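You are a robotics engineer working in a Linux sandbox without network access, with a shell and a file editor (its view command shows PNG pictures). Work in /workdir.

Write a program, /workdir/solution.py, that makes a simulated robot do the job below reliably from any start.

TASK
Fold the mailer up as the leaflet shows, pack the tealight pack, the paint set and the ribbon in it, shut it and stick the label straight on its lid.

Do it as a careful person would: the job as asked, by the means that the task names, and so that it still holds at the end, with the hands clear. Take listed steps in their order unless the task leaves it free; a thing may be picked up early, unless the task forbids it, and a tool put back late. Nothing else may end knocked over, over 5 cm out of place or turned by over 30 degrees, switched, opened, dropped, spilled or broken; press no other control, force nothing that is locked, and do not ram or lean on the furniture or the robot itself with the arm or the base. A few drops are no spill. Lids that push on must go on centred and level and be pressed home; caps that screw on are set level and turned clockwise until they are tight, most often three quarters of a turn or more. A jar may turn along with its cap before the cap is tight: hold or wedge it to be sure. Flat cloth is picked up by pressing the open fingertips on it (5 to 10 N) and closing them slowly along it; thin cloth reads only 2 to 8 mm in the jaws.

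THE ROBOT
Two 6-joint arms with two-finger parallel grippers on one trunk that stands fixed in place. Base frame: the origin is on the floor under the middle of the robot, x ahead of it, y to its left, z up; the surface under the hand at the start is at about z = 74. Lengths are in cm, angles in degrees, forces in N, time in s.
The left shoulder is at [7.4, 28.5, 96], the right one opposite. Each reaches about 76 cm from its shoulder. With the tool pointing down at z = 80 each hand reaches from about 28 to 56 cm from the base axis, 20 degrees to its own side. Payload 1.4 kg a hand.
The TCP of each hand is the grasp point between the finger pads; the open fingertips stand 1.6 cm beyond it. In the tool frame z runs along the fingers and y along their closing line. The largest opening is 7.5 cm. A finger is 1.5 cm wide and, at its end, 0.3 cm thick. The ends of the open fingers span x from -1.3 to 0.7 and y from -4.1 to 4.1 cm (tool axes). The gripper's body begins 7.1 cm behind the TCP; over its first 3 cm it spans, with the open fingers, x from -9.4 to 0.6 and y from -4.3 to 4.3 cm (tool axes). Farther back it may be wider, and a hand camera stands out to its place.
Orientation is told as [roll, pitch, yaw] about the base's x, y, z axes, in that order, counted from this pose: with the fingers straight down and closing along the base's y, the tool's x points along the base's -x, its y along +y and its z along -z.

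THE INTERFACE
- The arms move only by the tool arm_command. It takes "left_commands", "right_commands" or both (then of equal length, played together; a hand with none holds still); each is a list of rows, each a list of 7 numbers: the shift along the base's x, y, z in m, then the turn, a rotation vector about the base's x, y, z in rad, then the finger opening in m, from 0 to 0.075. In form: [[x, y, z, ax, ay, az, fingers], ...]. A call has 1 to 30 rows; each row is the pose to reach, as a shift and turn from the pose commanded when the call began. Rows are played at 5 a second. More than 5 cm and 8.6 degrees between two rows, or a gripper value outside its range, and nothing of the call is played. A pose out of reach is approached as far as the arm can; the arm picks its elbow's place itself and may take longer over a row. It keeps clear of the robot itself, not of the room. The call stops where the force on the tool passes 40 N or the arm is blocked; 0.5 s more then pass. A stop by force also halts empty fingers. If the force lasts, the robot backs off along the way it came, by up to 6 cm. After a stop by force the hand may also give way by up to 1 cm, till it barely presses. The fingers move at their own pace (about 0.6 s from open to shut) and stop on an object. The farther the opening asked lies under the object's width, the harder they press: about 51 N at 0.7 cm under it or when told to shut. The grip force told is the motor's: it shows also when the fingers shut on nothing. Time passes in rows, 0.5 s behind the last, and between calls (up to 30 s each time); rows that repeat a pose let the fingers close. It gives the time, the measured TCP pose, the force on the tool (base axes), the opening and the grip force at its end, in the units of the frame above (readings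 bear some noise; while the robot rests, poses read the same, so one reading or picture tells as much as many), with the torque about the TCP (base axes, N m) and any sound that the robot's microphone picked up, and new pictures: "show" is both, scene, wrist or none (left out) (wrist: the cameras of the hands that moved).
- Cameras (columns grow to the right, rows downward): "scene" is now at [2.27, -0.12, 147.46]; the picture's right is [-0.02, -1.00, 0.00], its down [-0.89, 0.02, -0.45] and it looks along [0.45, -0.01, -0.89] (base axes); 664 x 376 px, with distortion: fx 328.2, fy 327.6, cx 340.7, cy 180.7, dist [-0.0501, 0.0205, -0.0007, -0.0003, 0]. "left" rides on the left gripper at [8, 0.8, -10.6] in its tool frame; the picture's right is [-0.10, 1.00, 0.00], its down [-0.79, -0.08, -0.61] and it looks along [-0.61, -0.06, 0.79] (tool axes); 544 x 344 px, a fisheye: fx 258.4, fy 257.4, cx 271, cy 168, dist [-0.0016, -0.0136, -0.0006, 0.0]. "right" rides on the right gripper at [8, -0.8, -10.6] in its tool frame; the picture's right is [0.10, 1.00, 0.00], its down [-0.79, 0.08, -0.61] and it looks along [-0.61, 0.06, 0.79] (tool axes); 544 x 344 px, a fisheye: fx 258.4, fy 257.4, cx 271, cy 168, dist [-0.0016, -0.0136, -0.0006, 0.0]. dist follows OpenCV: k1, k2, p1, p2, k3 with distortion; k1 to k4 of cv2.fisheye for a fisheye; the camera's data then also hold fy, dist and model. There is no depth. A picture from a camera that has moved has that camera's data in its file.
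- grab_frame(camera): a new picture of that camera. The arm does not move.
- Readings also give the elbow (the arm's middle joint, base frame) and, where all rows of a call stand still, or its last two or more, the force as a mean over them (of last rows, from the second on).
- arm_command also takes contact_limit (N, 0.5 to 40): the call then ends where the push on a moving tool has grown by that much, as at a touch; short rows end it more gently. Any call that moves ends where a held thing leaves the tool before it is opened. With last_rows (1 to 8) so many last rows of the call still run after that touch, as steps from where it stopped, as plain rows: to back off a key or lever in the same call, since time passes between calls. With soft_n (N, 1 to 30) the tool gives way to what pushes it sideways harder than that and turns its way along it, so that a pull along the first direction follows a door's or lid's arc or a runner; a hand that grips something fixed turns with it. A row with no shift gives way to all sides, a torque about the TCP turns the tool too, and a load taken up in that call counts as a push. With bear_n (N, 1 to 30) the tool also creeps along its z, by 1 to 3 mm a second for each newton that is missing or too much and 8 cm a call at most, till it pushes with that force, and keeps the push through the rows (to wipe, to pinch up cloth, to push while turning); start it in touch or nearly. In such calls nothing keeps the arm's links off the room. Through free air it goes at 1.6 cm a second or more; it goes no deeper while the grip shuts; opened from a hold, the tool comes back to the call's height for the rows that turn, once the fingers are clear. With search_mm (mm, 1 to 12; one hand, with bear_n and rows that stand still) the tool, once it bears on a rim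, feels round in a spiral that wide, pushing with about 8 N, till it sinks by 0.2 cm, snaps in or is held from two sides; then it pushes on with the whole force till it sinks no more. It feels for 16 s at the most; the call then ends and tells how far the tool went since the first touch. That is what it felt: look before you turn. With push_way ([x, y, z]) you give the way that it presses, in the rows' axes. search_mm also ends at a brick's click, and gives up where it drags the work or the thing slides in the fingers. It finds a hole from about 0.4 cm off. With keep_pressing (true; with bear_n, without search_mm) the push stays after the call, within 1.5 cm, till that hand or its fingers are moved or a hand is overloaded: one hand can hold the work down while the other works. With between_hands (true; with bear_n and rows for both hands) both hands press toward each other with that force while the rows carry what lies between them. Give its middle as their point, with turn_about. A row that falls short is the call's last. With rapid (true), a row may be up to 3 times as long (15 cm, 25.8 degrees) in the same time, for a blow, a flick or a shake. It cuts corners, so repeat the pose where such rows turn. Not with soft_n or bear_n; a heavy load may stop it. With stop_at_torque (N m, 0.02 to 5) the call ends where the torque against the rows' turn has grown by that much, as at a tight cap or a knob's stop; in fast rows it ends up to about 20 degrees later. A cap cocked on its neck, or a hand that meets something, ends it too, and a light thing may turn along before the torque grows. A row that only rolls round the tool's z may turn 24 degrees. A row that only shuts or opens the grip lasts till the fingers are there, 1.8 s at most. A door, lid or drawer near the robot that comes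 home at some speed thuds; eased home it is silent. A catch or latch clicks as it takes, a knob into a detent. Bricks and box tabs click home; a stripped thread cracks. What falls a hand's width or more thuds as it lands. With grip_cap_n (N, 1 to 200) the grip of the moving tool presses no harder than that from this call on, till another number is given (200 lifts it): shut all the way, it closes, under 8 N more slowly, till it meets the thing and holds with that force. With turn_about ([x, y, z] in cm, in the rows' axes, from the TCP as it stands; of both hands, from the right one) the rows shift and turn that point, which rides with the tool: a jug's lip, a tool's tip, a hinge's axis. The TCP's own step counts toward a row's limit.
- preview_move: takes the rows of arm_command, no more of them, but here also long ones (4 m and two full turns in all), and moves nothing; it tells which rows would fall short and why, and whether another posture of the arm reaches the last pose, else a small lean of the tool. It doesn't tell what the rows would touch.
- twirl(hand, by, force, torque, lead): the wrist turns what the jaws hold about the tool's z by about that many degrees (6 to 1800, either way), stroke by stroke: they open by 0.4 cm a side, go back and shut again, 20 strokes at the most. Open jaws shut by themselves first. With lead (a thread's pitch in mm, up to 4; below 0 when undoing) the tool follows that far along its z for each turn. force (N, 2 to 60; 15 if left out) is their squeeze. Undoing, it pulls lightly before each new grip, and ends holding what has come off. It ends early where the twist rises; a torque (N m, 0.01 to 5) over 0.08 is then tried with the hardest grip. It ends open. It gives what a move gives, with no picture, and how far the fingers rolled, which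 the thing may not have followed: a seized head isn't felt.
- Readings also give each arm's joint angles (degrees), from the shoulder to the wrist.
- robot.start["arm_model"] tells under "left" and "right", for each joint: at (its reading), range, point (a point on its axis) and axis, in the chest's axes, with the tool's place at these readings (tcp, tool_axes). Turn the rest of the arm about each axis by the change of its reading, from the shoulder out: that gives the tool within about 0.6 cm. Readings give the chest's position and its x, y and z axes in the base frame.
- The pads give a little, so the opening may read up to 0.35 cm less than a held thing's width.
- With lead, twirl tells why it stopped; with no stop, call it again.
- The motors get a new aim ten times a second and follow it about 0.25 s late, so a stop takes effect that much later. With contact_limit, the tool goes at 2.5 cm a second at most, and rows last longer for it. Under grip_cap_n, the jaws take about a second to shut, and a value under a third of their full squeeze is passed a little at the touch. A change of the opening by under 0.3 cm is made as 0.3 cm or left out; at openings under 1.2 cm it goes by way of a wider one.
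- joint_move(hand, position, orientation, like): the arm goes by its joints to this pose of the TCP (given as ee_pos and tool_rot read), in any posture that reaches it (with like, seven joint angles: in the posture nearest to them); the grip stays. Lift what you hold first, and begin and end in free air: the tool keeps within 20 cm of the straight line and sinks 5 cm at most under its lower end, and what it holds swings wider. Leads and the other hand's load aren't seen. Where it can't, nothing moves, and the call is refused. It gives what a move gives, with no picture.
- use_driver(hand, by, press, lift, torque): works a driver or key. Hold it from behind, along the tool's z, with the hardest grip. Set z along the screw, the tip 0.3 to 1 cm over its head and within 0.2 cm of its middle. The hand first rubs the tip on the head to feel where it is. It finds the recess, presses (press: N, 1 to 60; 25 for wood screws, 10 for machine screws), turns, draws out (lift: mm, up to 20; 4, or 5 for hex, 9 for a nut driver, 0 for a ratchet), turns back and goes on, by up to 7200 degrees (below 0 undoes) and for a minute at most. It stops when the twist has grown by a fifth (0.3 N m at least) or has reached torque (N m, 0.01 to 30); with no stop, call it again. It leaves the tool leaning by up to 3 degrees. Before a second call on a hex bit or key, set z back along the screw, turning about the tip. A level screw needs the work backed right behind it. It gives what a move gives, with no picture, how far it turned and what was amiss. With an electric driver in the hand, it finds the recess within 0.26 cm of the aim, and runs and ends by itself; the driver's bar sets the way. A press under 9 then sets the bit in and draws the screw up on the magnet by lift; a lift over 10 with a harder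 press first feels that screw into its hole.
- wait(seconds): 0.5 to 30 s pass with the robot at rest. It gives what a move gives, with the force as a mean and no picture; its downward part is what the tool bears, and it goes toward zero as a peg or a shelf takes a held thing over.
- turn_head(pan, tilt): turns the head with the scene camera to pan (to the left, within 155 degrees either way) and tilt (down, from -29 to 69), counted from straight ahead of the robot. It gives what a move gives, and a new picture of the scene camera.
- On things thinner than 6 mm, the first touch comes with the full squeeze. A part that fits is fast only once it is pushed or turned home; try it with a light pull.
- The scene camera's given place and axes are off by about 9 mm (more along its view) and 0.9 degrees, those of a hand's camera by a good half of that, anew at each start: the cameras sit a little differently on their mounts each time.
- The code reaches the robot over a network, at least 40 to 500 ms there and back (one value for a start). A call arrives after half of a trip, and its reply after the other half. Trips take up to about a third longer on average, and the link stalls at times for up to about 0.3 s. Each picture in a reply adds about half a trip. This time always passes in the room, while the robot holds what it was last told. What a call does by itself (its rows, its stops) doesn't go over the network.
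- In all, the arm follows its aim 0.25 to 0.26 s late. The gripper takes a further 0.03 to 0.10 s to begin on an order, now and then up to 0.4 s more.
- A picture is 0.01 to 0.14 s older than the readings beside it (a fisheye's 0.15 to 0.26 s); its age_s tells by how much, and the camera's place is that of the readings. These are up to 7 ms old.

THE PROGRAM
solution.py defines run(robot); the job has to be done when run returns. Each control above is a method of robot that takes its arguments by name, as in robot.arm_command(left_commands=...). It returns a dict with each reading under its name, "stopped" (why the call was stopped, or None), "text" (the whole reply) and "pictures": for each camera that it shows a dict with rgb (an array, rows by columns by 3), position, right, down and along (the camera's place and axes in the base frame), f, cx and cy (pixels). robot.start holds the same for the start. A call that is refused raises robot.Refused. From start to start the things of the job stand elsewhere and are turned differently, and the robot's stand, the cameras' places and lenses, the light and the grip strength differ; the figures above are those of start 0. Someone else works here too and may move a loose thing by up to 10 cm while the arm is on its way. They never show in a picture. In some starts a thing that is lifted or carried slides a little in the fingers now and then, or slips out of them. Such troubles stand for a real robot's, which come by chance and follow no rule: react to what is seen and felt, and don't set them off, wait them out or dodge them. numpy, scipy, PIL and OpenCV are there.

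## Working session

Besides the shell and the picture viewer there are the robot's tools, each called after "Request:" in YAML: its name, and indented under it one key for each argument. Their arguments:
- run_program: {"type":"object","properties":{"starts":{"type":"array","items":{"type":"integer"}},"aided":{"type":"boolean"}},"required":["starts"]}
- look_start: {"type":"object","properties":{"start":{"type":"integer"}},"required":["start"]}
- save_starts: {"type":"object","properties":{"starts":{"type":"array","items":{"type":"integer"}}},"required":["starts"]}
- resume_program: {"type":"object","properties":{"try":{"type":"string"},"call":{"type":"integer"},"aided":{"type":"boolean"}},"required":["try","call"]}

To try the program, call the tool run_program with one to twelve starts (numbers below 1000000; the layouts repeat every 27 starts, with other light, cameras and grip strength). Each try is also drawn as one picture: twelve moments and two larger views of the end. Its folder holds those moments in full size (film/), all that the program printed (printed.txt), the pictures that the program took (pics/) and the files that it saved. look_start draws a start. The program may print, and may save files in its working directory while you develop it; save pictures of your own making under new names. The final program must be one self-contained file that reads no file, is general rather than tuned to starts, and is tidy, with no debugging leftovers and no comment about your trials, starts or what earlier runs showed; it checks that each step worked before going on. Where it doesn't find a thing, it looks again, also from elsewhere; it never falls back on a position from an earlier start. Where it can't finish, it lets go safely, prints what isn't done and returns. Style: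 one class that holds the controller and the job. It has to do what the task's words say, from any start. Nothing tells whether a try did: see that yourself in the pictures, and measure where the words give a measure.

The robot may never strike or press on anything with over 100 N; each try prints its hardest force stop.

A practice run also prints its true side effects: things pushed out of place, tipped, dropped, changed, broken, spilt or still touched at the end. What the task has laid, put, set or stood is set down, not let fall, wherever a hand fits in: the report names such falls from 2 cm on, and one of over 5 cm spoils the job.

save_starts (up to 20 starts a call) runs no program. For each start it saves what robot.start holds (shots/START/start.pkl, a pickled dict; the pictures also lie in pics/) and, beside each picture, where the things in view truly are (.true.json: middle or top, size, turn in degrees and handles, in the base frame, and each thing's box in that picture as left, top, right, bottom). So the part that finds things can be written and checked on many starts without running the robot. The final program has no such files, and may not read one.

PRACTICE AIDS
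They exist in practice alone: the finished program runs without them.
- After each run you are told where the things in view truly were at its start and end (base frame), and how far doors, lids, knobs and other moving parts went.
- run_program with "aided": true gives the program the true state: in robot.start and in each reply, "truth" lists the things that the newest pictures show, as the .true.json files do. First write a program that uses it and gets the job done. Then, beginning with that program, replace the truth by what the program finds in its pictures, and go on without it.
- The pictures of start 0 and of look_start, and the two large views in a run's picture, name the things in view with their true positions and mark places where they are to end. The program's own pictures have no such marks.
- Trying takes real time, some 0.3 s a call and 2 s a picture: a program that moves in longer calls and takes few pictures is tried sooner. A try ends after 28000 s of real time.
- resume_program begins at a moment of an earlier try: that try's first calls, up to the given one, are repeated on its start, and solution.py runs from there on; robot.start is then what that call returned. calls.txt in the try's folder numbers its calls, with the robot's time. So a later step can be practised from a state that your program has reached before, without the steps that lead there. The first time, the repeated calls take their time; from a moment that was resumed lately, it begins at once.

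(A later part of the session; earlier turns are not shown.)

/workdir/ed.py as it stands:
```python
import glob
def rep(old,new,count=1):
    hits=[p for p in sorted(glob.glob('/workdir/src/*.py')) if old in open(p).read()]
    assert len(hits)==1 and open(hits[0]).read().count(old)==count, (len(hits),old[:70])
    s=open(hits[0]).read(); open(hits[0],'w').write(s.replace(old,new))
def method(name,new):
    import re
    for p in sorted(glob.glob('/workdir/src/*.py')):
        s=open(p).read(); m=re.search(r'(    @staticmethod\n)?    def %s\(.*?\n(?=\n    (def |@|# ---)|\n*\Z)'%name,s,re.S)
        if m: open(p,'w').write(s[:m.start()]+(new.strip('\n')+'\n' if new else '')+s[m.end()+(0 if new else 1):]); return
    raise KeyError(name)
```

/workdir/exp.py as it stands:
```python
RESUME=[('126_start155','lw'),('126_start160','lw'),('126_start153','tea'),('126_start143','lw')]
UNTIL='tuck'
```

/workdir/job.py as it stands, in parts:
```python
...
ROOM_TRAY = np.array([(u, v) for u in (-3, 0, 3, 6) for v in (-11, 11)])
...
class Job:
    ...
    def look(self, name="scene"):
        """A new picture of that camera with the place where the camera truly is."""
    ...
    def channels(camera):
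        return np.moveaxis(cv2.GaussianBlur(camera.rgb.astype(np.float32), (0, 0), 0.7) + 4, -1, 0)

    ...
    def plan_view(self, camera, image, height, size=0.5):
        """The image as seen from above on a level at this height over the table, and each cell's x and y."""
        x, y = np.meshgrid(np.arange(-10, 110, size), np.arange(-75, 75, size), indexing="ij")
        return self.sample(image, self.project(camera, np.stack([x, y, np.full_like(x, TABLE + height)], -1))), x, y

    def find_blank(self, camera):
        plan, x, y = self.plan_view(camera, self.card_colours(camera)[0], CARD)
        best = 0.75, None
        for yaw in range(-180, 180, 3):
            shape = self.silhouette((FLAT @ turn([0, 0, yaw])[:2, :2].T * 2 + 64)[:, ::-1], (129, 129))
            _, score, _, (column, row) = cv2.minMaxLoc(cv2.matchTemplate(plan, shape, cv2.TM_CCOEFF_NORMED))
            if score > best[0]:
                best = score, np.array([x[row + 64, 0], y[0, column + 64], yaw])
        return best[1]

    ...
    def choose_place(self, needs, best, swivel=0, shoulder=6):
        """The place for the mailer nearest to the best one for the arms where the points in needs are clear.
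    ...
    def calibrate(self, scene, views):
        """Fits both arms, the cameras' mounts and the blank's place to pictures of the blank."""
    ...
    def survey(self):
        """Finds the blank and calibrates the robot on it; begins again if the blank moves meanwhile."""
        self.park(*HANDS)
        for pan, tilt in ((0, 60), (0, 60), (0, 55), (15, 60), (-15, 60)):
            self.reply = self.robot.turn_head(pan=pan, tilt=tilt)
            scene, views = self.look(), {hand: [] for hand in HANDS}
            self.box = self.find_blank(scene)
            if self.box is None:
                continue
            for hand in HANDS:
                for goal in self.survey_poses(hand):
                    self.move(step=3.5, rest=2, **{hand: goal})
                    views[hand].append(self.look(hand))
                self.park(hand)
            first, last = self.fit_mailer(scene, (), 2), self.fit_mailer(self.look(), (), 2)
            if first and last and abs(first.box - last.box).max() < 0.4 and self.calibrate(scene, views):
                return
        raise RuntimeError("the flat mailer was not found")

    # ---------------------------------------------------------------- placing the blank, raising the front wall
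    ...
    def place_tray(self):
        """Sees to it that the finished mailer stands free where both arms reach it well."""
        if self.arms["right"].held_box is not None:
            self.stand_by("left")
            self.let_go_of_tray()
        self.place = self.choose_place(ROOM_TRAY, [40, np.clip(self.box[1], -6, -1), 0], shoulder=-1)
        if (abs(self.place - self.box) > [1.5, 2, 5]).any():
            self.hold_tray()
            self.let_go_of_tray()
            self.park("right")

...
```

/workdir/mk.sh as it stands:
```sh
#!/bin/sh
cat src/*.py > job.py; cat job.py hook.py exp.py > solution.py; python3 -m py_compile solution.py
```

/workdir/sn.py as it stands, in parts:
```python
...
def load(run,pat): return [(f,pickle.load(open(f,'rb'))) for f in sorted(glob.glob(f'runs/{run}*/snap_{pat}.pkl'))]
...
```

```bash
cd /workdir && grep -n "def __init__" -A16 job.py && PYTHONPATH=. python - <<'E'
from ed import *
rep('''    def find_blank(self, camera):
''','''    def table_edge(self, camera):
        """How far ahead the table's lit top begins."""
        plan, x, y = self.plan_view(camera, self.channels(camera)[0], 0)
        rise = np.gradient(np.median(plan[:, abs(y[0]) < 25], axis=1))
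        return x[np.argmax(rise * (x[:, 0] > 12) * (x[:, 0] < self.box[0])), 0]

    def find_blank(self, camera):
''')
rep('''and self.calibrate(scene, views):
                return
''','''and self.calibrate(scene, views):
                self.edge = self.table_edge(self.look())
                return
''')
rep('''stands free where both arms reach it well."""''','''stands free, clear of the table's edge, where both arms reach it."""''')
rep('''        self.place = self.choose_place(ROOM_TRAY, [40, np.clip(self.box[1], -6, -1), 0], shoulder=-1)
''','''        best = [np.clip(self.edge + 8.5, 40, 42), np.clip(self.box[1], -6, -1), 0]
        self.place = self.choose_place(ROOM_TRAY, best, shoulder=-1)
''')
E
./mk.sh; diff old/job_run129.py job.py; grep -n "#" job.py | grep -v -- "-----"
```

```text
143:    def __init__(self, robot):
144-        self.robot = robot
145-        self.reply = robot.start
146-        self.arms = {hand: self.make_arm(hand) for hand in HANDS}
147-        self.scene_error = np.zeros(6)
148-        self.box = self.place = self.filled = self.taken_from = self.slip = None
149-        self.angles, self.to_pack = {}, list(PLACES)
150-        self.clicks = 0
151-
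152-    # ---------------------------------------------------------------- kinematics
153-
154-    def make_arm(self, hand):
155-        side = SIDE[hand]
156-        arm = SimpleNamespace(
157-            hand=hand, limits=np.array(self.robot.start["arm_model"][hand]["range"])[JOINTS],
158-            points=np.array([[6, 0, 91.9], [8, 0, 96], [8, 0, 122.4], [2, 0, 146.9], [2, 0, 154.29], [2, 0, 154.29]])
159-            + [0, 30 * side, 0], axes=np.array([[0, 0, -side], *[[0, 1, 0]] * 3, [-side, 0, 0], [0, 1, 0]], float),
656a657,662
>     def table_edge(self, camera):
>         """How far ahead the table's lit top begins."""
>         plan, x, y = self.plan_view(camera, self.channels(camera)[0], 0)
>         rise = np.gradient(np.median(plan[:, abs(y[0]) < 25], axis=1))
>         return x[np.argmax(rise * (x[:, 0] > 12) * (x[:, 0] < self.box[0])), 0]
> 
938a945
>                 self.edge = self.table_edge(self.look())
1349c1356
<         """Sees to it that the finished mailer stands free where both arms reach it well."""
---
>         """Sees to it that the finished mailer stands free, clear of the table's edge, where both arms reach it."""
1353c1360,1361
<         self.place = self.choose_place(ROOM_TRAY, [40, np.clip(self.box[1], -6, -1), 0], shoulder=-1)
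---
>         best = [np.clip(self.edge + 8.5, 40, 42), np.clip(self.box[1], -6, -1), 0]
>         self.place = self.choose_place(ROOM_TRAY, best, shoulder=-1)
36:# Panels of the flat blank: parent, the way from the crease to the free edge, corners (the first lies on the crease).
57:# Points of the table that have to be free for the blank, to fold its right and left side, and to pack and shut it.
63:# Each thing's size, how well a picture has to match it (anywhere, and where it is expected), and the height that it
64:# lies at; for those to pack, their place across the mailer and the tool's outward lean there.
```

```bash
cd /workdir && PYTHONPATH=. python - <<'E'
from ed import *
rep("self.box = self.place = self.filled","self.edge = self.box = self.place = self.filled")
E
: > exp.py; ./mk.sh; cp job.py solution.py; awk 'length>120' solution.py | wc -l; python - <<'E'
import glob,pickle,numpy as np
from job import *
j=Job.__new__(Job)
LABELX=[44.5,44.5,49.5,49.5,39.5,54.5,44.5,39.5,39.5,49.5,39.5,44.5,49.5,54.5,39.5,54.5,39.5,54.5,44.5,39.5,49.5,49.5,44.5,49.5,44.5,39.5,54.5]
for d in sorted(glob.glob('runs/12[0-6]_start*')):
    f=sorted(glob.glob(d+'/snap_*_scene.pkl'))
    f=[x for x in f if 'survey' not in x]
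    if not f or int(f[0].split('snap_')[1][:3])>120: continue
    p=pickle.load(open(f[0],'rb')); j.box=p['box']; s=int(d.split('start')[-1])
    print(s,LABELX[s%27]-21.5,j.table_edge(p['camera']),round(p['gauge'][0],1),end=' | ')
E
```

```text
0
108 23.0 23.5 0.6 | 109 23.0 23.0 0.8 | 111 28.0 27.5 1.4 | 112 18.0 18.5 0.3 | 113 33.0 31.5 0.5 | 114 23.0 23.0 0.8 | 115 18.0 18.5 0.5 | 116 18.0 19.5 -0.3 | 121 33.0 33.5 0.1 | 124 18.0 19.0 0.1 | 127 18.0 19.0 -0.1 | 130 23.0 23.5 0.2 | 111 28.0 27.5 1.4 | 135 23.0 23.5 0.4 | 136 23.0 22.5 1.0 | 138 28.0 27.5 1.3 | 139 18.0 18.5 0.6 | 140 33.0 31.5 0.5 | 141 23.0 22.5 0.9 | 142 18.0 19.0 0.1 | 143 18.0 19.0 -0.0 | 148 33.0 33.5 0.3 | 151 18.0 19.0 0.0 | 154 18.0 19.0 0.0 | 157 23.0 23.5 0.4 | 143 18.0 19.0 -0.0 | 146 23.0 23.0 0.5 | 147 28.0 29.0 -0.2 | 148 33.0 33.5 0.3 | 150 33.0 33.0 0.6 | 152 33.0 33.0 0.5 | 153 23.0 23.0 0.0 | 155 28.0 29.0 0.0 | 156 28.0 29.0 -0.3 | 157 23.0 23.5 0.4 | 158 28.0 28.0 0.8 | 160 18.0 18.5 0.5 | 
```

Request:
run_program:
  starts: [172,173,174,175,176,177,178,179,180,181,188,194]
  aided: false

```text
start 172: the program ran to its end; ended at 1102 s after 967 calls; force stops 0; side effects: none; picture: runs/130_start172/film.png
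truly, at the start (base frame, cm): mailer middle [34.2, -3.4, 74.1], turned -89.0 degrees; tealight pack middle [47.0, -41.5, 75.9], turned 89.0 degrees; mailer inside top [34.6, -3.4, 74.3], turned -89.0 degrees; paint set middle [38.0, -40.8, 75.9], turned 82.0 degrees; ribbon middle [29.1, -40.1, 75.8], turned 86.0 degrees; label middle [39.2, 32.1, 81.5], turned -88.0 degrees; mailer left front ear middle [25.2, 8.4, 74.1], turned to -0.0 degrees (shut 90.0, open 0.0); mailer front wall middle [25.4, -3.6, 74.1], turned to 0.0 degrees (shut 90.0, open 0.0); mailer left outer wall middle [33.9, 9.6, 74.1], turned to -0.0 degrees (shut 90.0, open 0.0); mailer left wall top middle [33.8, 13.1, 74.1], turned to 0.0 degrees (shut 90.0, open 0.0); mailer left inner wall middle [33.7, 16.5, 74.1], turned to 0.0 degrees (shut 90.0, open 0.0); mailer left back ear middle [42.6, 8.8, 74.1], turned to 0.0 degrees (shut 90.0, open 0.0); mailer back wall middle [43.0, -3.2, 74.1], turned to -0.0 degrees (shut 90.0, open 0.0); mailer right front ear middle [25.8, -15.6, 74.1], turned to -0.0 degrees (shut 90.0, open 0.0); mailer right outer wall middle [34.5, -16.4, 74.1], turned to -0.0 degrees (shut 90.0, open 0.0); mailer right back ear middle [43.1, -15.2, 74.1], turned to 0.0 degrees (shut 90.0, open 0.0)
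truly, at the end (base frame, cm): mailer middle [37.7, -6.4, 74.1], turned -94.0 degrees; label middle [37.9, -6.4, 80.4], turned -94.0 degrees; project board middle [38.0, -40.8, 74.4], turned 86.0 degrees; label feeder middle [44.2, 32.2, 77.7], turned -88.0 degrees; mailer right wall top middle [37.2, -15.9, 80.5], turned to 89.2 degrees (shut 90.0, open 0.0); mailer right outer wall middle [37.1, -16.3, 77.3], turned to 89.6 degrees (shut 90.0, open 0.0); mailer right inner wall middle [37.2, -15.6, 77.4], turned to 90.2 degrees (shut 90.0, open 0.0); mailer right lid wing middle [37.3, -15.0, 77.9], turned to 92.9 degrees (shut 90.0, open 0.0); yellow t-shirt middle [56.7, -62.9, 77.4], its own corners (two of the hem, then the upper outer ends) [[66.4, -59.7, 74.3], [57.1, -59.4, 74.1], [49.8, -55.7, 74.4], [60.1, -72.4, 74.1]], the middle of its top edge [47.2, -67.0, 75.1], 23% lying open; mailer lid middle [37.8, -6.4, 80.2], turned to 91.3 degrees (shut 90.0, open 0.0); mailer front wall middle [32.1, -6.1, 77.3], turned to 89.3 degrees (shut 90.0, open 0.0); mailer left wall top middle [38.3, 3.1, 80.4], turned to 91.3 degrees (shut 90.0, open 0.0); mailer left outer wall middle [38.4, 3.4, 77.3], turned to 89.6 degrees (shut 90.0, open 0.0); mailer left inner wall middle [38.3, 2.7, 77.3], turned to 88.1 degrees (shut 90.0, open 0.0)
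truly, parts that move: mailer left front ear turns from 90 (shut) to 0 (open) degrees: -0 at the start, -0.5 to 172 on the way, 89.5 at the end; mailer front wall turns from 90 (shut) to 0 (open) degrees: 0 at the start, 0 to 118.8 on the way, 89.3 at the end; mailer left outer wall turns from 90 (shut) to 0 (open) degrees: -0 at the start, -0 to 90 on the way, 89.6 at the end; mailer left wall top turns from 90 (shut) to 0 (open) degrees: 0 at the start, 0 to 98.1 on the way, 91.3 at the end; mailer left inner wall turns from 90 (shut) to 0 (open) degrees: 0 at the start, 0 to 108.1 on the way, 88.1 at the end; mailer left back ear turns from 90 (shut) to 0 (open) degrees: 0 at the start, -42.9 to 171.8 on the way, 89.5 at the end; mailer back wall turns from 90 (shut) to 0 (open) degrees: -0 at the start, -0.2 to 162.4 on the way, 91.2 at the end; mailer right front ear turns from 90 (shut) to 0 (open) degrees: -0 at the start, -0 to 170.2 on the way, 89.5 at the end
Trying to raise the front wall: the front wall's edge can't be lifted.
The mailer is folded, packed, shut and labelled.

start 173: the program ran to its end; ended at 878 s after 815 calls; force stops 1, the hardest at 40 N; side effects: none; picture: runs/130_start173/film.png
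truly, at the start (base frame, cm): mailer middle [38.8, 7.5, 74.1], turned -89.0 degrees; tealight pack middle [36.1, -25.5, 75.9], turned -112.0 degrees; mailer inside top [39.2, 7.5, 74.3], turned -89.0 degrees; paint set middle [44.3, -29.3, 75.9], turned -119.0 degrees; ribbon middle [52.5, -33.1, 75.8], turned -115.0 degrees; label middle [44.5, 46.0, 81.5], turned -90.0 degrees; mailer front wall middle [30.0, 7.3, 74.1], turned to 0.0 degrees (shut 90.0, open 0.0); mailer left front ear middle [29.8, 19.3, 74.1], turned to -0.0 degrees (shut 90.0, open 0.0); mailer right inner wall middle [39.3, -12.4, 74.1], turned to 0.0 degrees (shut 90.0, open 0.0); mailer right front ear middle [30.4, -4.7, 74.1], turned to -0.0 degrees (shut 90.0, open 0.0); mailer right wall top middle [39.2, -9.0, 74.1], turned to 0.0 degrees (shut 90.0, open 0.0); mailer right outer wall middle [39.1, -5.5, 74.1], turned to -0.0 degrees (shut 90.0, open 0.0); mailer left outer wall middle [38.5, 20.5, 74.1], turned to -0.0 degrees (shut 90.0, open 0.0); mailer left wall top middle [38.4, 24.0, 74.1], turned to 0.0 degrees (shut 90.0, open 0.0); mailer left inner wall middle [38.3, 27.4, 74.1], turned to 0.0 degrees (shut 90.0, open 0.0); mailer back wall middle [47.6, 7.7, 74.1], turned to -0.0 degrees (shut 90.0, open 0.0)
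truly, at the end (base frame, cm): label middle [39.2, -1.0, 80.4], turned -92.0 degrees; label feeder middle [49.5, 46.0, 77.7], turned -90.0 degrees; project board middle [44.3, -29.3, 74.4], turned -115.0 degrees; mailer right wall top middle [38.8, -10.4, 80.5], turned to 90.1 degrees (shut 90.0, open 0.0); yellow t-shirt middle [61.7, -47.9, 77.4], its own corners (two of the hem, then the upper outer ends) [[71.4, -44.7, 74.3], [62.1, -44.4, 74.1], [54.8, -40.7, 74.4], [65.1, -57.4, 74.1]], the middle of its top edge [52.2, -52.0, 75.1], 23% lying open; mailer right outer wall middle [38.8, -10.8, 77.3], turned to 89.6 degrees (shut 90.0, open 0.0); mailer right inner wall middle [38.8, -10.1, 77.4], turned to 89.2 degrees (shut 90.0, open 0.0); mailer right lid wing middle [38.9, -9.6, 77.9], turned to 91.1 degrees (shut 90.0, open 0.0); mailer left wall top middle [39.3, 8.6, 80.4], turned to 90.7 degrees (shut 90.0, open 0.0); mailer left outer wall middle [39.3, 8.9, 77.3], turned to 89.6 degrees (shut 90.0, open 0.0); mailer left inner wall middle [39.3, 8.2, 77.3], turned to 88.7 degrees (shut 90.0, open 0.0)
truly, parts that move: mailer front wall turns from 90 (shut) to 0 (open) degrees: 0 at the start, 0 to 114.3 on the way, 89.2 at the end; mailer left front ear turns from 90 (shut) to 0 (open) degrees: -0 at the start, -0.5 to 170.3 on the way, 89.5 at the end; mailer right inner wall turns from 90 (shut) to 0 (open) degrees: 0 at the start, 0 to 111.2 on the way, 89.2 at the end; mailer right front ear turns from 90 (shut) to 0 (open) degrees: -0 at the start, -0 to 169.8 on the way, 89.5 at the end; mailer right wall top turns from 90 (shut) to 0 (open) degrees: 0 at the start, 0 to 97.8 on the way, 90.1 at the end; mailer right outer wall turns from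 90 (shut) to 0 (open) degrees: -0 at the start, -0 to 90.3 on the way, 89.6 at the end; mailer left outer wall turns from 90 (shut) to 0 (open) degrees: -0 at the start, -0 to 90.4 on the way, 89.6 at the end; mailer left wall top turns from 90 (shut) to 0 (open) degrees: 0 at the start, 0 to 97.9 on the way, 90.7 at the end
The mailer is folded, packed, shut and labelled.

start 174: the program ran to its end; ended at 845 s after 755 calls; force stops 0; side effects: none; picture: runs/130_start174/film.png
truly, at the start (base frame, cm): mailer middle [43.9, -8.3, 74.1], turned -98.0 degrees; tealight pack middle [45.6, -47.3, 75.9], turned -38.0 degrees; mailer inside top [44.3, -8.3, 74.3], turned -98.0 degrees; paint set middle [51.6, -40.5, 75.9], turned -45.0 degrees; ribbon middle [57.5, -33.7, 75.8], turned -41.0 degrees; label middle [49.5, 36.0, 81.5], turned -90.0 degrees; mailer left front ear middle [37.0, 4.8, 74.1], turned to -0.0 degrees (shut 90.0, open 0.0); mailer front wall middle [35.2, -7.0, 74.1], turned to 0.0 degrees (shut 90.0, open 0.0); mailer left outer wall middle [45.7, 4.6, 74.1], turned to -0.0 degrees (shut 90.0, open 0.0); mailer left wall top middle [46.2, 8.1, 74.1], turned to 0.0 degrees (shut 90.0, open 0.0); mailer left inner wall middle [46.7, 11.5, 74.1], turned to 0.0 degrees (shut 90.0, open 0.0); mailer right front ear middle [33.7, -18.9, 74.1], turned to -0.0 degrees (shut 90.0, open 0.0); mailer left back ear middle [54.2, 2.4, 74.1], turned to 0.0 degrees (shut 90.0, open 0.0); mailer right outer wall middle [42.1, -21.1, 74.1], turned to -0.0 degrees (shut 90.0, open 0.0); mailer back wall middle [52.7, -9.5, 74.1], turned to -0.0 degrees (shut 90.0, open 0.0); mailer right wall top middle [41.6, -24.6, 74.1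], turned to 0.0 degrees (shut 90.0, open 0.0)
truly, at the end (base frame, cm): mailer middle [38.7, -0.5, 74.1], turned -90.0 degrees; label middle [38.6, -0.5, 80.4], turned -90.0 degrees; project board middle [51.6, -40.5, 74.4], turned -41.0 degrees; label feeder middle [54.5, 36.0, 77.7], turned -90.0 degrees; mailer right wall top middle [38.7, -10.0, 80.5], turned to 90.3 degrees (shut 90.0, open 0.0); mailer right outer wall middle [38.7, -10.3, 77.3], turned to 89.6 degrees (shut 90.0, open 0.0); mailer left wall top middle [38.7, 9.0, 80.5], turned to 90.1 degrees (shut 90.0, open 0.0); mailer right inner wall middle [38.7, -9.6, 77.3], turned to 89.0 degrees (shut 90.0, open 0.0); mailer left outer wall middle [38.7, 9.4, 77.3], turned to 89.6 degrees (shut 90.0, open 0.0); mailer left inner wall middle [38.7, 8.6, 77.4], turned to 89.3 degrees (shut 90.0, open 0.0); yellow t-shirt middle [66.7, -57.9, 77.4], its own corners (two of the hem, then the upper outer ends) [[76.4, -54.7, 74.3], [67.1, -54.4, 74.1], [59.8, -50.7, 74.4], [70.1, -67.5, 74.1]], the middle of its top edge [57.2, -62.0, 75.1], 23% lying open
truly, parts that move: mailer left front ear turns from 90 (shut) to 0 (open) degrees: -0 at the start, -0.7 to 170.2 on the way, 89.5 at the end; mailer front wall turns from 90 (shut) to 0 (open) degrees: 0 at the start, 0 to 117 on the way, 89.2 at the end; mailer left outer wall turns from 90 (shut) to 0 (open) degrees: -0 at the start, -0 to 90.4 on the way, 89.6 at the end; mailer left wall top turns from 90 (shut) to 0 (open) degrees: 0 at the start, 0 to 98 on the way, 90.1 at the end; mailer left inner wall turns from 90 (shut) to 0 (open) degrees: 0 at the start, 0 to 111.1 on the way, 89.3 at the end; mailer right front ear turns from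 90 (shut) to 0 (open) degrees: -0 at the start, -0 to 170 on the way, 89.5 at the end; mailer left back ear turns from 90 (shut) to 0 (open) degrees: 0 at the start, -42 to 171.9 on the way, 89.5 at the end; mailer right outer wall turns from 90 (shut) to 0 (open) degrees: -0 at the start, -0.3 to 90.4 on the way, 89.6 at the end
The mailer is folded, packed, shut and labelled.

start 175: the program ran to its end; ended at 927 s after 864 calls; force stops 0; side effects: none; picture: runs/130_start175/film.png
truly, at the start (base frame, cm): mailer middle [46.1, -4.3, 74.1], turned -62.0 degrees; tealight pack middle [59.0, -33.1, 75.9], turned -121.0 degrees; mailer inside top [46.4, -4.1, 74.3], turned -62.0 degrees; paint set middle [66.4, -38.2, 75.9], turned -128.0 degrees; ribbon middle [73.8, -43.3, 75.8], turned -125.0 degrees; label middle [54.5, 36.0, 81.5], turned -90.0 degrees; mailer left front ear middle [32.8, 2.2, 74.1], turned to -0.0 degrees (shut 90.0, open 0.0); mailer left inner wall middle [36.6, 13.3, 74.1], turned to 0.0 degrees (shut 90.0, open 0.0); mailer left wall top middle [38.3, 10.2, 74.1], turned to 0.0 degrees (shut 90.0, open 0.0); mailer left outer wall middle [39.9, 7.2, 74.1], turned to -0.0 degrees (shut 90.0, open 0.0); mailer front wall middle [38.3, -8.4, 74.1], turned to 0.0 degrees (shut 90.0, open 0.0); mailer left back ear middle [48.0, 10.4, 74.1], turned to 0.0 degrees (shut 90.0, open 0.0); mailer back wall middle [53.8, -0.1, 74.1], turned to -0.0 degrees (shut 90.0, open 0.0); mailer left lid wing middle [56.3, 13.7, 74.1], turned to 0.0 degrees (shut 90.0, open 0.0); mailer right front ear middle [44.1, -19.0, 74.1], turned to -0.0 degrees (shut 90.0, open 0.0); mailer right outer wall middle [52.2, -15.7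, 74.1], turned to -0.0 degrees (shut 90.0, open 0.0)
truly, at the end (base frame, cm): mailer middle [40.2, -0.8, 74.1], turned -91.0 degrees; tealight pack middle [39.7, 4.6, 75.3], turned 179.0 degrees; ribbon middle [38.2, -1.4, 75.2], turned -116.0 degrees; label middle [42.7, 11.9, 77.6], turned 83.0 degrees; label feeder middle [56.5, 35.7, 77.7], turned -79.0 degrees; mailer right wall top middle [40.0, -10.3, 80.5], turned to 89.2 degrees (shut 90.0, open 0.0); mailer left wall top middle [40.3, 8.8, 80.4], turned to 90.9 degrees (shut 90.0, open 0.0); mailer right outer wall middle [40.0, -10.6, 77.3], turned to 89.6 degrees (shut 90.0, open 0.0); mailer right lid wing middle [39.8, -9.3, 79.1], turned to 92.9 degrees (shut 90.0, open 0.0); mailer left outer wall middle [40.3, 9.1, 77.3], turned to 89.6 degrees (shut 90.0, open 0.0); mailer left lid wing middle [40.0, 7.8, 79.1], turned to 92.8 degrees (shut 90.0, open 0.0); mailer left inner wall middle [40.3, 8.4, 77.3], turned to 88.4 degrees (shut 90.0, open 0.0); project board middle [66.4, -38.2, 74.4], turned -125.0 degrees
truly, parts that move: mailer left front ear turns from 90 (shut) to 0 (open) degrees: -0 at the start, -0.9 to 172 on the way, 89.5 at the end; mailer left inner wall turns from 90 (shut) to 0 (open) degrees: 0 at the start, 0 to 105.7 on the way, 88.4 at the end; mailer left wall top turns from 90 (shut) to 0 (open) degrees: 0 at the start, 0 to 98.6 on the way, 90.9 at the end; mailer left outer wall turns from 90 (shut) to 0 (open) degrees: -0 at the start, -0 to 90.4 on the way, 89.6 at the end; mailer front wall turns from 90 (shut) to 0 (open) degrees: 0 at the start, 0 to 116.3 on the way, 89.4 at the end; mailer left back ear turns from 90 (shut) to 0 (open) degrees: 0 at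 the start, -41.8 to 171.8 on the way, 89.5 at the end; mailer back wall turns from 90 (shut) to 0 (open) degrees: -0 at the start, -0.2 to 162.1 on the way, 90.9 at the end; mailer left lid wing turns from 90 (shut) to 0 (open) degrees: 0 at the start, 0 to 172 on the way, 92.8 at the end
Trying to stick the label on: the label isn't in the fingers.
Trying to stick the label on: the label was not found.
Trying to stick the label on: the label was not found.
Not done: stick the label on.

start 176: the program ran to its end; ended at 920 s after 939 calls; force stops 0; side effects: none; picture: runs/130_start176/film.png
truly, at the start (base frame, cm): mailer middle [32.1, 11.3, 74.1], turned -100.0 degrees; tealight pack middle [30.1, -22.8, 75.9], turned -103.0 degrees; mailer inside top [32.5, 11.2, 74.3], turned -100.0 degrees; paint set middle [38.7, -25.3, 75.9], turned -110.0 degrees; ribbon middle [47.4, -27.7, 75.8], turned -106.0 degrees; label middle [39.5, 46.0, 81.5], turned -90.0 degrees; mailer front wall middle [23.5, 12.7, 74.1], turned to 0.0 degrees (shut 90.0, open 0.0); mailer right front ear middle [21.6, 0.9, 74.1], turned to -0.0 degrees (shut 90.0, open 0.0); mailer right outer wall middle [30.0, -1.5, 74.1], turned to -0.0 degrees (shut 90.0, open 0.0); mailer right wall top middle [29.4, -5.0, 74.1], turned to 0.0 degrees (shut 90.0, open 0.0); mailer back wall middle [40.8, 9.8, 74.1], turned to -0.0 degrees (shut 90.0, open 0.0); mailer left front ear middle [25.6, 24.6, 74.1], turned to -0.0 degrees (shut 90.0, open 0.0); project board middle [38.7, -25.3, 74.4], turned -106.0 degrees; mailer right back ear middle [38.7, -2.0, 74.1], turned to 0.0 degrees (shut 90.0, open 0.0); mailer right inner wall middle [28.8, -8.4, 74.1],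 turned to 0.0 degrees (shut 90.0, open 0.0); mailer left outer wall middle [34.3, 24.1, 74.1], turned to -0.0 degrees (shut 90.0, open 0.0)
truly, at the end (base frame, cm): mailer middle [38.9, -1.4, 74.1], turned -90.0 degrees; label middle [38.1, -1.2, 80.4], turned -90.0 degrees; label feeder middle [44.5, 46.0, 77.7], turned -90.0 degrees; project board middle [38.7, -25.3, 74.4], turned -106.0 degrees; yellow t-shirt middle [56.7, -47.9, 77.4], its own corners (two of the hem, then the upper outer ends) [[66.4, -44.7, 74.3], [57.1, -44.4, 74.1], [49.8, -40.7, 74.4], [60.1, -57.5, 74.1]], the middle of its top edge [47.2, -52.0, 75.1], 23% lying open; mailer right wall top middle [38.8, -10.9, 80.5], turned to 90.4 degrees (shut 90.0, open 0.0); mailer right outer wall middle [38.8, -11.2, 77.3], turned to 89.6 degrees (shut 90.0, open 0.0); mailer right inner wall middle [38.8, -10.5, 77.3], turned to 89.0 degrees (shut 90.0, open 0.0); mailer right lid wing middle [38.9, -10.0, 77.9], turned to 90.6 degrees (shut 90.0, open 0.0); mailer left wall top middle [38.9, 8.2, 80.5], turned to 90.4 degrees (shut 90.0, open 0.0); mailer left outer wall middle [38.9, 8.5, 77.3], turned to 89.6 degrees (shut 90.0, open 0.0); mailer left inner wall middle [38.9, 7.8, 77.3], turned to 89.0 degrees (shut 90.0, open 0.0); mailer lid middle [38.9, -1.4, 80.2], turned to 91.2 degrees (shut 90.0, open 0.0); mailer front wall middle [33.2, -1.3, 77.3], turned to 89.2 degrees (shut 90.0, open 0.0)
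truly, parts that move: mailer front wall turns from 90 (shut) to 0 (open) degrees: 0 at the start, 0 to 118.5 on the way, 89.2 at the end; mailer right front ear turns from 90 (shut) to 0 (open) degrees: -0 at the start, -0 to 170.2 on the way, 89.5 at the end; mailer right outer wall turns from 90 (shut) to 0 (open) degrees: -0 at the start, -0 to 90.3 on the way, 89.6 at the end; mailer right wall top turns from 90 (shut) to 0 (open) degrees: 0 at the start, 0 to 97.8 on the way, 90.4 at the end; mailer back wall turns from 90 (shut) to 0 (open) degrees: -0 at the start, -0.4 to 154.1 on the way, 91.2 at the end; mailer left front ear turns from 90 (shut) to 0 (open) degrees: -0 at the start, -0.4 to 171.1 on the way, 89.5 at the end; mailer right back ear turns from 90 (shut) to 0 (open) degrees: 0 at the start, -48.9 to 157 on the way, 89.5 at the end; mailer right inner wall turns from 90 (shut) to 0 (open) degrees: 0 at the start, 0 to 110.8 on the way, 89 at the end
Trying to roll the left side wall over: the left wall's tabs didn't click home.
The mailer is folded, packed, shut and labelled.

start 177: the program ran to its end; ended at 828 s after 781 calls; force stops 0; side effects: none; picture: runs/130_start177/film.png
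truly, at the start (base frame, cm): mailer middle [45.8, -2.8, 74.1], turned -69.0 degrees; tealight pack middle [57.5, -34.1, 75.9], turned 160.0 degrees; mailer inside top [46.2, -2.7, 74.3], turned -69.0 degrees; paint set middle [54.0, -42.4, 75.9], turned 153.0 degrees; ribbon middle [50.6, -50.8, 75.8], turned 157.0 degrees; label middle [54.5, 36.0, 81.5], turned -90.0 degrees; mailer left front ear middle [33.4, 5.2, 74.1], turned to -0.0 degrees (shut 90.0, open 0.0); mailer front wall middle [37.7, -6.0, 74.1], turned to 0.0 degrees (shut 90.0, open 0.0); mailer left outer wall middle [41.1, 9.3, 74.1], turned to -0.0 degrees (shut 90.0, open 0.0); mailer left wall top middle [39.8, 12.5, 74.1], turned to 0.0 degrees (shut 90.0, open 0.0); mailer left inner wall middle [38.5, 15.7, 74.1], turned to 0.0 degrees (shut 90.0, open 0.0); mailer left back ear middle [49.5, 11.5, 74.1], turned to 0.0 degrees (shut 90.0, open 0.0); mailer right front ear middle [42.2, -17.2, 74.1], turned to -0.0 degrees (shut 90.0, open 0.0); mailer back wall middle [54.0, 0.4, 74.1], turned to -0.0 degrees (shut 90.0, open 0.0); mailer right outer wall middle [50.6, -14.9, 74.1], turned to -0.0 degrees (shut 90.0, open 0.0); project board middle [54.0, -42.4, 74.4], turned 157.0 degrees
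truly, at the end (base frame, cm): label middle [40.6, -0.3, 80.4], turned -89.0 degrees; project board middle [54.0, -42.4, 74.4], turned 157.0 degrees; label feeder middle [59.5, 36.0, 77.7], turned -90.0 degrees; mailer right wall top middle [40.1, -10.2, 80.4], turned to 90.6 degrees (shut 90.0, open 0.0); mailer right outer wall middle [40.1, -10.6, 77.3], turned to 89.6 degrees (shut 90.0, open 0.0); mailer right inner wall middle [40.1, -9.9, 77.3], turned to 88.7 degrees (shut 90.0, open 0.0); mailer right lid wing middle [40.2, -9.4, 77.9], turned to 90.9 degrees (shut 90.0, open 0.0); mailer left wall top middle [40.1, 8.8, 80.5], turned to 90.3 degrees (shut 90.0, open 0.0); mailer left outer wall middle [40.1, 9.1, 77.3], turned to 89.6 degrees (shut 90.0, open 0.0); mailer left inner wall middle [40.1, 8.4, 77.3], turned to 89.1 degrees (shut 90.0, open 0.0)
truly, parts that move: mailer left front ear turns from 90 (shut) to 0 (open) degrees: -0 at the start, -0.8 to 169.7 on the way, 89.5 at the end; mailer front wall turns from 90 (shut) to 0 (open) degrees: 0 at the start, 0 to 116.2 on the way, 89.2 at the end; mailer left outer wall turns from 90 (shut) to 0 (open) degrees: -0 at the start, -0 to 90.4 on the way, 89.6 at the end; mailer left wall top turns from 90 (shut) to 0 (open) degrees: 0 at the start, 0 to 97.8 on the way, 90.3 at the end; mailer left inner wall turns from 90 (shut) to 0 (open) degrees: 0 at the start, 0 to 111 on the way, 89.1 at the end; mailer left back ear turns from 90 (shut) to 0 (open) degrees: 0 at the start, -37.7 to 169.7 on the way, 89.5 at the end; mailer right front ear turns from 90 (shut) to 0 (open) degrees: -0 at the start, -0 to 170.4 on the way, 89.5 at the end; mailer back wall turns from 90 (shut) to 0 (open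) degrees: -0 at the start, -0.3 to 161.6 on the way, 90.9 at the end
The mailer is folded, packed, shut and labelled.

start 178: the program ran to its end; ended at 1198 s after 838 calls; force stops 0; side effects: none; picture: runs/130_start178/film.png
truly, at the start (base frame, cm): mailer middle [33.9, -1.7, 74.1], turned -78.0 degrees; tealight pack middle [29.7, -47.9, 75.9], turned -9.0 degrees; mailer inside top [34.3, -1.7, 74.3], turned -78.0 degrees; paint set middle [31.5, -39.1, 75.9], turned -16.0 degrees; ribbon middle [33.3, -30.3, 75.8], turned -12.0 degrees; label middle [39.2, 37.9, 81.5], turned -86.0 degrees; mailer front wall middle [25.3, -3.5, 74.1], turned to 0.0 degrees (shut 90.0, open 0.0); mailer left front ear middle [23.0, 8.2, 74.1], turned to -0.0 degrees (shut 90.0, open 0.0); project board middle [31.5, -39.1, 74.4], turned -12.0 degrees; mailer left outer wall middle [31.3, 11.0, 74.1], turned to -0.0 degrees (shut 90.0, open 0.0); mailer right inner wall middle [38.0, -21.2, 74.1], turned to 0.0 degrees (shut 90.0, open 0.0); mailer right front ear middle [27.9, -15.3, 74.1], turned to -0.0 degrees (shut 90.0, open 0.0); mailer left wall top middle [30.6, 14.4, 74.1], turned to 0.0 degrees (shut 90.0, open 0.0); mailer back wall middle [42.6, 0.0, 74.1], turned to -0.0 degrees (shut 90.0, open 0.0); mailer right wall top middle [37.3, -17.9, 74.1], turned to 0.0 degrees (shut 90.0, open 0.0); mailer right outer wall middle [36.6, -14.5, 74.1], turned to -0.0 degrees (shut 90.0, open 0.0)
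truly, at the end (base frame, cm): mailer middle [37.0, -3.9, 74.1], turned -92.0 degrees; label middle [37.0, -4.1, 80.4], turned -94.0 degrees; project board middle [31.5, -39.1, 74.4], turned -12.0 degrees; label feeder middle [44.0, 38.4, 77.7], turned -87.0 degrees; mailer right wall top middle [36.6, -13.4, 80.5], turned to 89.8 degrees (shut 90.0, open 0.0); mailer right outer wall middle [36.6, -13.8, 77.3], turned to 89.6 degrees (shut 90.0, open 0.0); mailer right inner wall middle [36.7, -13.1, 77.4], turned to 89.5 degrees (shut 90.0, open 0.0); yellow t-shirt middle [56.7, -57.9, 77.4], its own corners (two of the hem, then the upper outer ends) [[66.4, -54.7, 74.3], [57.1, -54.4, 74.1], [49.8, -50.7, 74.4], [60.1, -67.5, 74.1]], the middle of its top edge [47.2, -62.0, 75.1], 23% lying open; mailer left wall top middle [37.3, 5.6, 80.4], turned to 90.5 degrees (shut 90.0, open 0.0); mailer left outer wall middle [37.4, 5.9, 77.3], turned to 89.6 degrees (shut 90.0, open 0.0); mailer left inner wall middle [37.3, 5.2, 77.3], turned to 88.8 degrees (shut 90.0, open 0.0); mailer lid middle [37.0, -3.9, 80.2], turned to 91.2 degrees (shut 90.0, open 0.0); mailer front wall middle [31.3, -3.7, 77.3], turned to 89.3 degrees (shut 90.0, open 0.0)
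truly, parts that move: mailer front wall turns from 90 (shut) to 0 (open) degrees: 0 at the start, 0 to 117.1 on the way, 89.3 at the end; mailer left front ear turns from 90 (shut) to 0 (open) degrees: -0 at the start, -0.9 to 170.4 on the way, 89.5 at the end; mailer left outer wall turns from 90 (shut) to 0 (open) degrees: -0 at the start, -0 to 90.1 on the way, 89.6 at the end; mailer right inner wall turns from 90 (shut) to 0 (open) degrees: 0 at the start, 0 to 111.1 on the way, 89.5 at the end; mailer right front ear turns from 90 (shut) to 0 (open) degrees: -0 at the start, -0 to 169 on the way, 89.5 at the end; mailer left wall top turns from 90 (shut) to 0 (open) degrees: 0 at the start, 0 to 97.8 on the way, 90.5 at the end; mailer back wall turns from 90 (shut) to 0 (open) degrees: -0 at the start, -0.5 to 162.5 on the way, 91.1 at the end; mailer right wall top turns from 90 (shut) to 0 (open) degrees: 0 at the start, 0 to 97.8 on the way, 89.8 at the end
The mailer is folded, packed, shut and labelled.

start 179: the program ran to its end; ended at 261 s after 226 calls; force stops 1, the hardest at 45 N; side effects: parcel on the floor; picture: runs/130_start179/film.png
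truly, at the start (base frame, cm): mailer middle [44.5, -2.9, 74.1], turned -84.0 degrees; tealight pack middle [48.4, -34.4, 75.9], turned -59.0 degrees; mailer inside top [44.9, -2.8, 74.3], turned -84.0 degrees; paint set middle [56.3, -30.2, 75.9], turned -66.0 degrees; ribbon middle [64.2, -25.9, 75.8], turned -62.0 degrees; label middle [54.5, 41.0, 81.5], turned -90.0 degrees; mailer left front ear middle [34.5, 8.1, 74.1], turned to -0.0 degrees (shut 90.0, open 0.0); mailer front wall middle [35.7, -3.8, 74.1], turned to 0.0 degrees (shut 90.0, open 0.0); mailer left outer wall middle [43.0, 10.0, 74.1], turned to -0.0 degrees (shut 90.0, open 0.0); mailer left wall top middle [42.7, 13.5, 74.1], turned to 0.0 degrees (shut 90.0, open 0.0); mailer left inner wall middle [42.3, 16.9, 74.1], turned to 0.0 degrees (shut 90.0, open 0.0); mailer right front ear middle [37.2, -15.8, 74.1], turned to -0.0 degrees (shut 90.0, open 0.0); mailer left back ear middle [51.8, 10.0, 74.1], turned to 0.0 degrees (shut 90.0, open 0.0); mailer back wall middle [53.2, -1.9, 74.1], turned to -0.0 degrees (shut 90.0, open 0.0); mailer right outer wall middle [45.9, -15.8, 74.1], turned to -0.0 degrees (shut 90.0, open 0.0); mailer right wall top middle [46.3, -19.3, 74.1], turned to 0.0 degrees (shut 90.0, open 0.0)
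truly, at the end (base frame, cm): mailer middle [34.4, 19.4, 0.4], turned -91.0 degrees; tealight pack middle [48.5, -34.5, 75.9], turned -59.0 degrees; mailer inside top [34.8, 19.4, 0.6], turned -91.0 degrees; paint set middle [56.4, -30.3, 75.9], turned -66.0 degrees; ribbon middle [64.4, -26.0, 75.8], turned -62.0 degrees; label middle [54.5, 41.0, 81.5], turned -90.0 degrees; label feeder middle [59.5, 41.0, 77.7], turned -90.0 degrees; project board middle [56.5, -30.3, 74.4], turned -62.0 degrees
truly, parts that move: mailer left front ear turns from 90 (shut) to 0 (open) degrees: -0 at the start, -0.4 to -0 on the way, -0.4 at the end; mailer front wall turns from 90 (shut) to 0 (open) degrees: 0 at the start, 0 to 115.9 on the way, 59.7 at the end; mailer left outer wall turns from 90 (shut) to 0 (open) degrees: -0 at the start, -0 to 2.5 on the way, 0 at the end; mailer left wall top turns from 90 (shut) to 0 (open) degrees: 0 at the start, 0 to 0 on the way, -0 at the end; mailer left inner wall turns from 90 (shut) to 0 (open) degrees: 0 at the start, 0 to 8.4 on the way, 1.3 at the end; mailer right front ear turns from 90 (shut) to 0 (open) degrees: -0 at the start, -0 to 169.7 on the way, 92.9 at the end; mailer left back ear turns from 90 (shut) to 0 (open) degrees: 0 at the start, 0 to 1.4 on the way, 1.4 at the end; mailer back wall turns from 90 (shut) to 0 (open) degrees: -0 at the start, -0.2 to 134.5 on the way, 115.4 at the end
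Trying to raise the back wall: a move was cut short: stopped in row 8 (right hand): the arm was blocked; the commanded pose is now the measured one.
Trying to raise the back wall: the mailer doesn't look as it should.
Trying to raise the back wall: the mailer doesn't look as it should.
Not done: raise the back wall; fold the right back ear in; set the back wall upright; roll the right side wall over; change hands; fold the left front ear in; fold the left back ear in; roll the left side wall over; pack the three things; fold the left wing in; bend the tuck flap; fold the right wing in; shut the lid; stick the label on.

start 180: the program ran to its end; ended at 886 s after 814 calls; force stops 0; side effects: none; picture: runs/130_start180/film.png
truly, at the start (base frame, cm): mailer middle [32.9, 9.2, 74.1], turned -99.0 degrees; tealight pack middle [52.1, -23.0, 75.9], turned 163.0 degrees; mailer inside top [33.3, 9.1, 74.3], turned -99.0 degrees; paint set middle [49.1, -31.5, 75.9], turned 156.0 degrees; ribbon middle [46.1, -39.9, 75.8], turned 160.0 degrees; label middle [44.5, 46.0, 81.5], turned -90.0 degrees; mailer front wall middle [24.3, 10.6, 74.1], turned to -0.0 degrees (shut 90.0, open 0.0); mailer right front ear middle [22.4, -1.2, 74.1], turned to -0.0 degrees (shut 90.0, open 0.0); mailer right outer wall middle [30.8, -3.6, 74.1], turned to -0.0 degrees (shut 90.0, open 0.0); mailer left front ear middle [26.4, 22.4, 74.1], turned to -0.0 degrees (shut 90.0, open 0.0); mailer right wall top middle [30.2, -7.1, 74.1], turned to 0.0 degrees (shut 90.0, open 0.0); mailer back wall middle [41.6, 7.7, 74.1], turned to -0.0 degrees (shut 90.0, open 0.0); mailer left outer wall middle [35.1, 22.0, 74.1], turned to -0.0 degrees (shut 90.0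, open 0.0); mailer right back ear middle [39.5, -4.1, 74.1], turned to 0.0 degrees (shut 90.0, open 0.0); mailer right inner wall middle [29.7, -10.5, 74.1], turned to 0.0 degrees (shut 90.0, open 0.0); mailer left wall top middle [35.7, 25.4, 74.1], turned to 0.0 degrees (shut 90.0, open 0.0)
truly, at the end (base frame, cm): label middle [38.1, -0.8, 80.4], turned -94.0 degrees; label feeder middle [49.5, 46.0, 77.7], turned -90.0 degrees; project board middle [49.1, -31.5, 74.4], turned 160.0 degrees; mailer right wall top middle [37.3, -10.3, 80.5], turned to 89.0 degrees (shut 90.0, open 0.0); yellow t-shirt middle [61.7, -47.9, 77.4], its own corners (two of the hem, then the upper outer ends) [[71.4, -44.7, 74.3], [62.1, -44.4, 74.1], [54.8, -40.7, 74.4], [65.1, -57.5, 74.1]], the middle of its top edge [52.2, -52.0, 75.1], 23% lying open; mailer right outer wall middle [37.2, -10.6, 77.3], turned to 89.6 degrees (shut 90.0, open 0.0); mailer right inner wall middle [37.3, -9.9, 77.4], turned to 90.3 degrees (shut 90.0, open 0.0); mailer right lid wing middle [37.4, -9.4, 77.9], turned to 91.9 degrees (shut 90.0, open 0.0); mailer left wall top middle [38.3, 8.7, 80.4], turned to 90.7 degrees (shut 90.0, open 0.0); mailer left outer wall middle [38.3, 9.1, 77.3], turned to 89.6 degrees (shut 90.0, open 0.0); mailer left inner wall middle [38.3, 8.4, 77.3], turned to 88.7 degrees (shut 90.0, open 0.0)
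truly, parts that move: mailer front wall turns from 90 (shut) to 0 (open) degrees: -0 at the start, -0 to 116.7 on the way, 89.2 at the end; mailer right front ear turns from 90 (shut) to 0 (open) degrees: -0 at the start, -0 to 168.5 on the way, 89.5 at the end; mailer right outer wall turns from 90 (shut) to 0 (open) degrees: -0 at the start, -0 to 90.4 on the way, 89.6 at the end; mailer left front ear turns from 90 (shut) to 0 (open) degrees: -0 at the start, -0.5 to 170.7 on the way, 89.5 at the end; mailer right wall top turns from 90 (shut) to 0 (open) degrees: 0 at the start, 0 to 97.8 on the way, 89 at the end; mailer back wall turns from 90 (shut) to 0 (open) degrees: -0 at the start, -0.2 to 161.7 on the way, 91.2 at the end; mailer left outer wall turns from 90 (shut) to 0 (open) degrees: -0 at the start, -0 to 90.4 on the way, 89.6 at the end; mailer right back ear turns from 90 (shut) to 0 (open) degrees: 0 at the start, -75 to 162.5 on the way, 89.5 at the end
The mailer is folded, packed, shut and labelled.

start 181: the program ran to its end; ended at 936 s after 921 calls; force stops 0; side effects: none; picture: runs/130_start181/film.png
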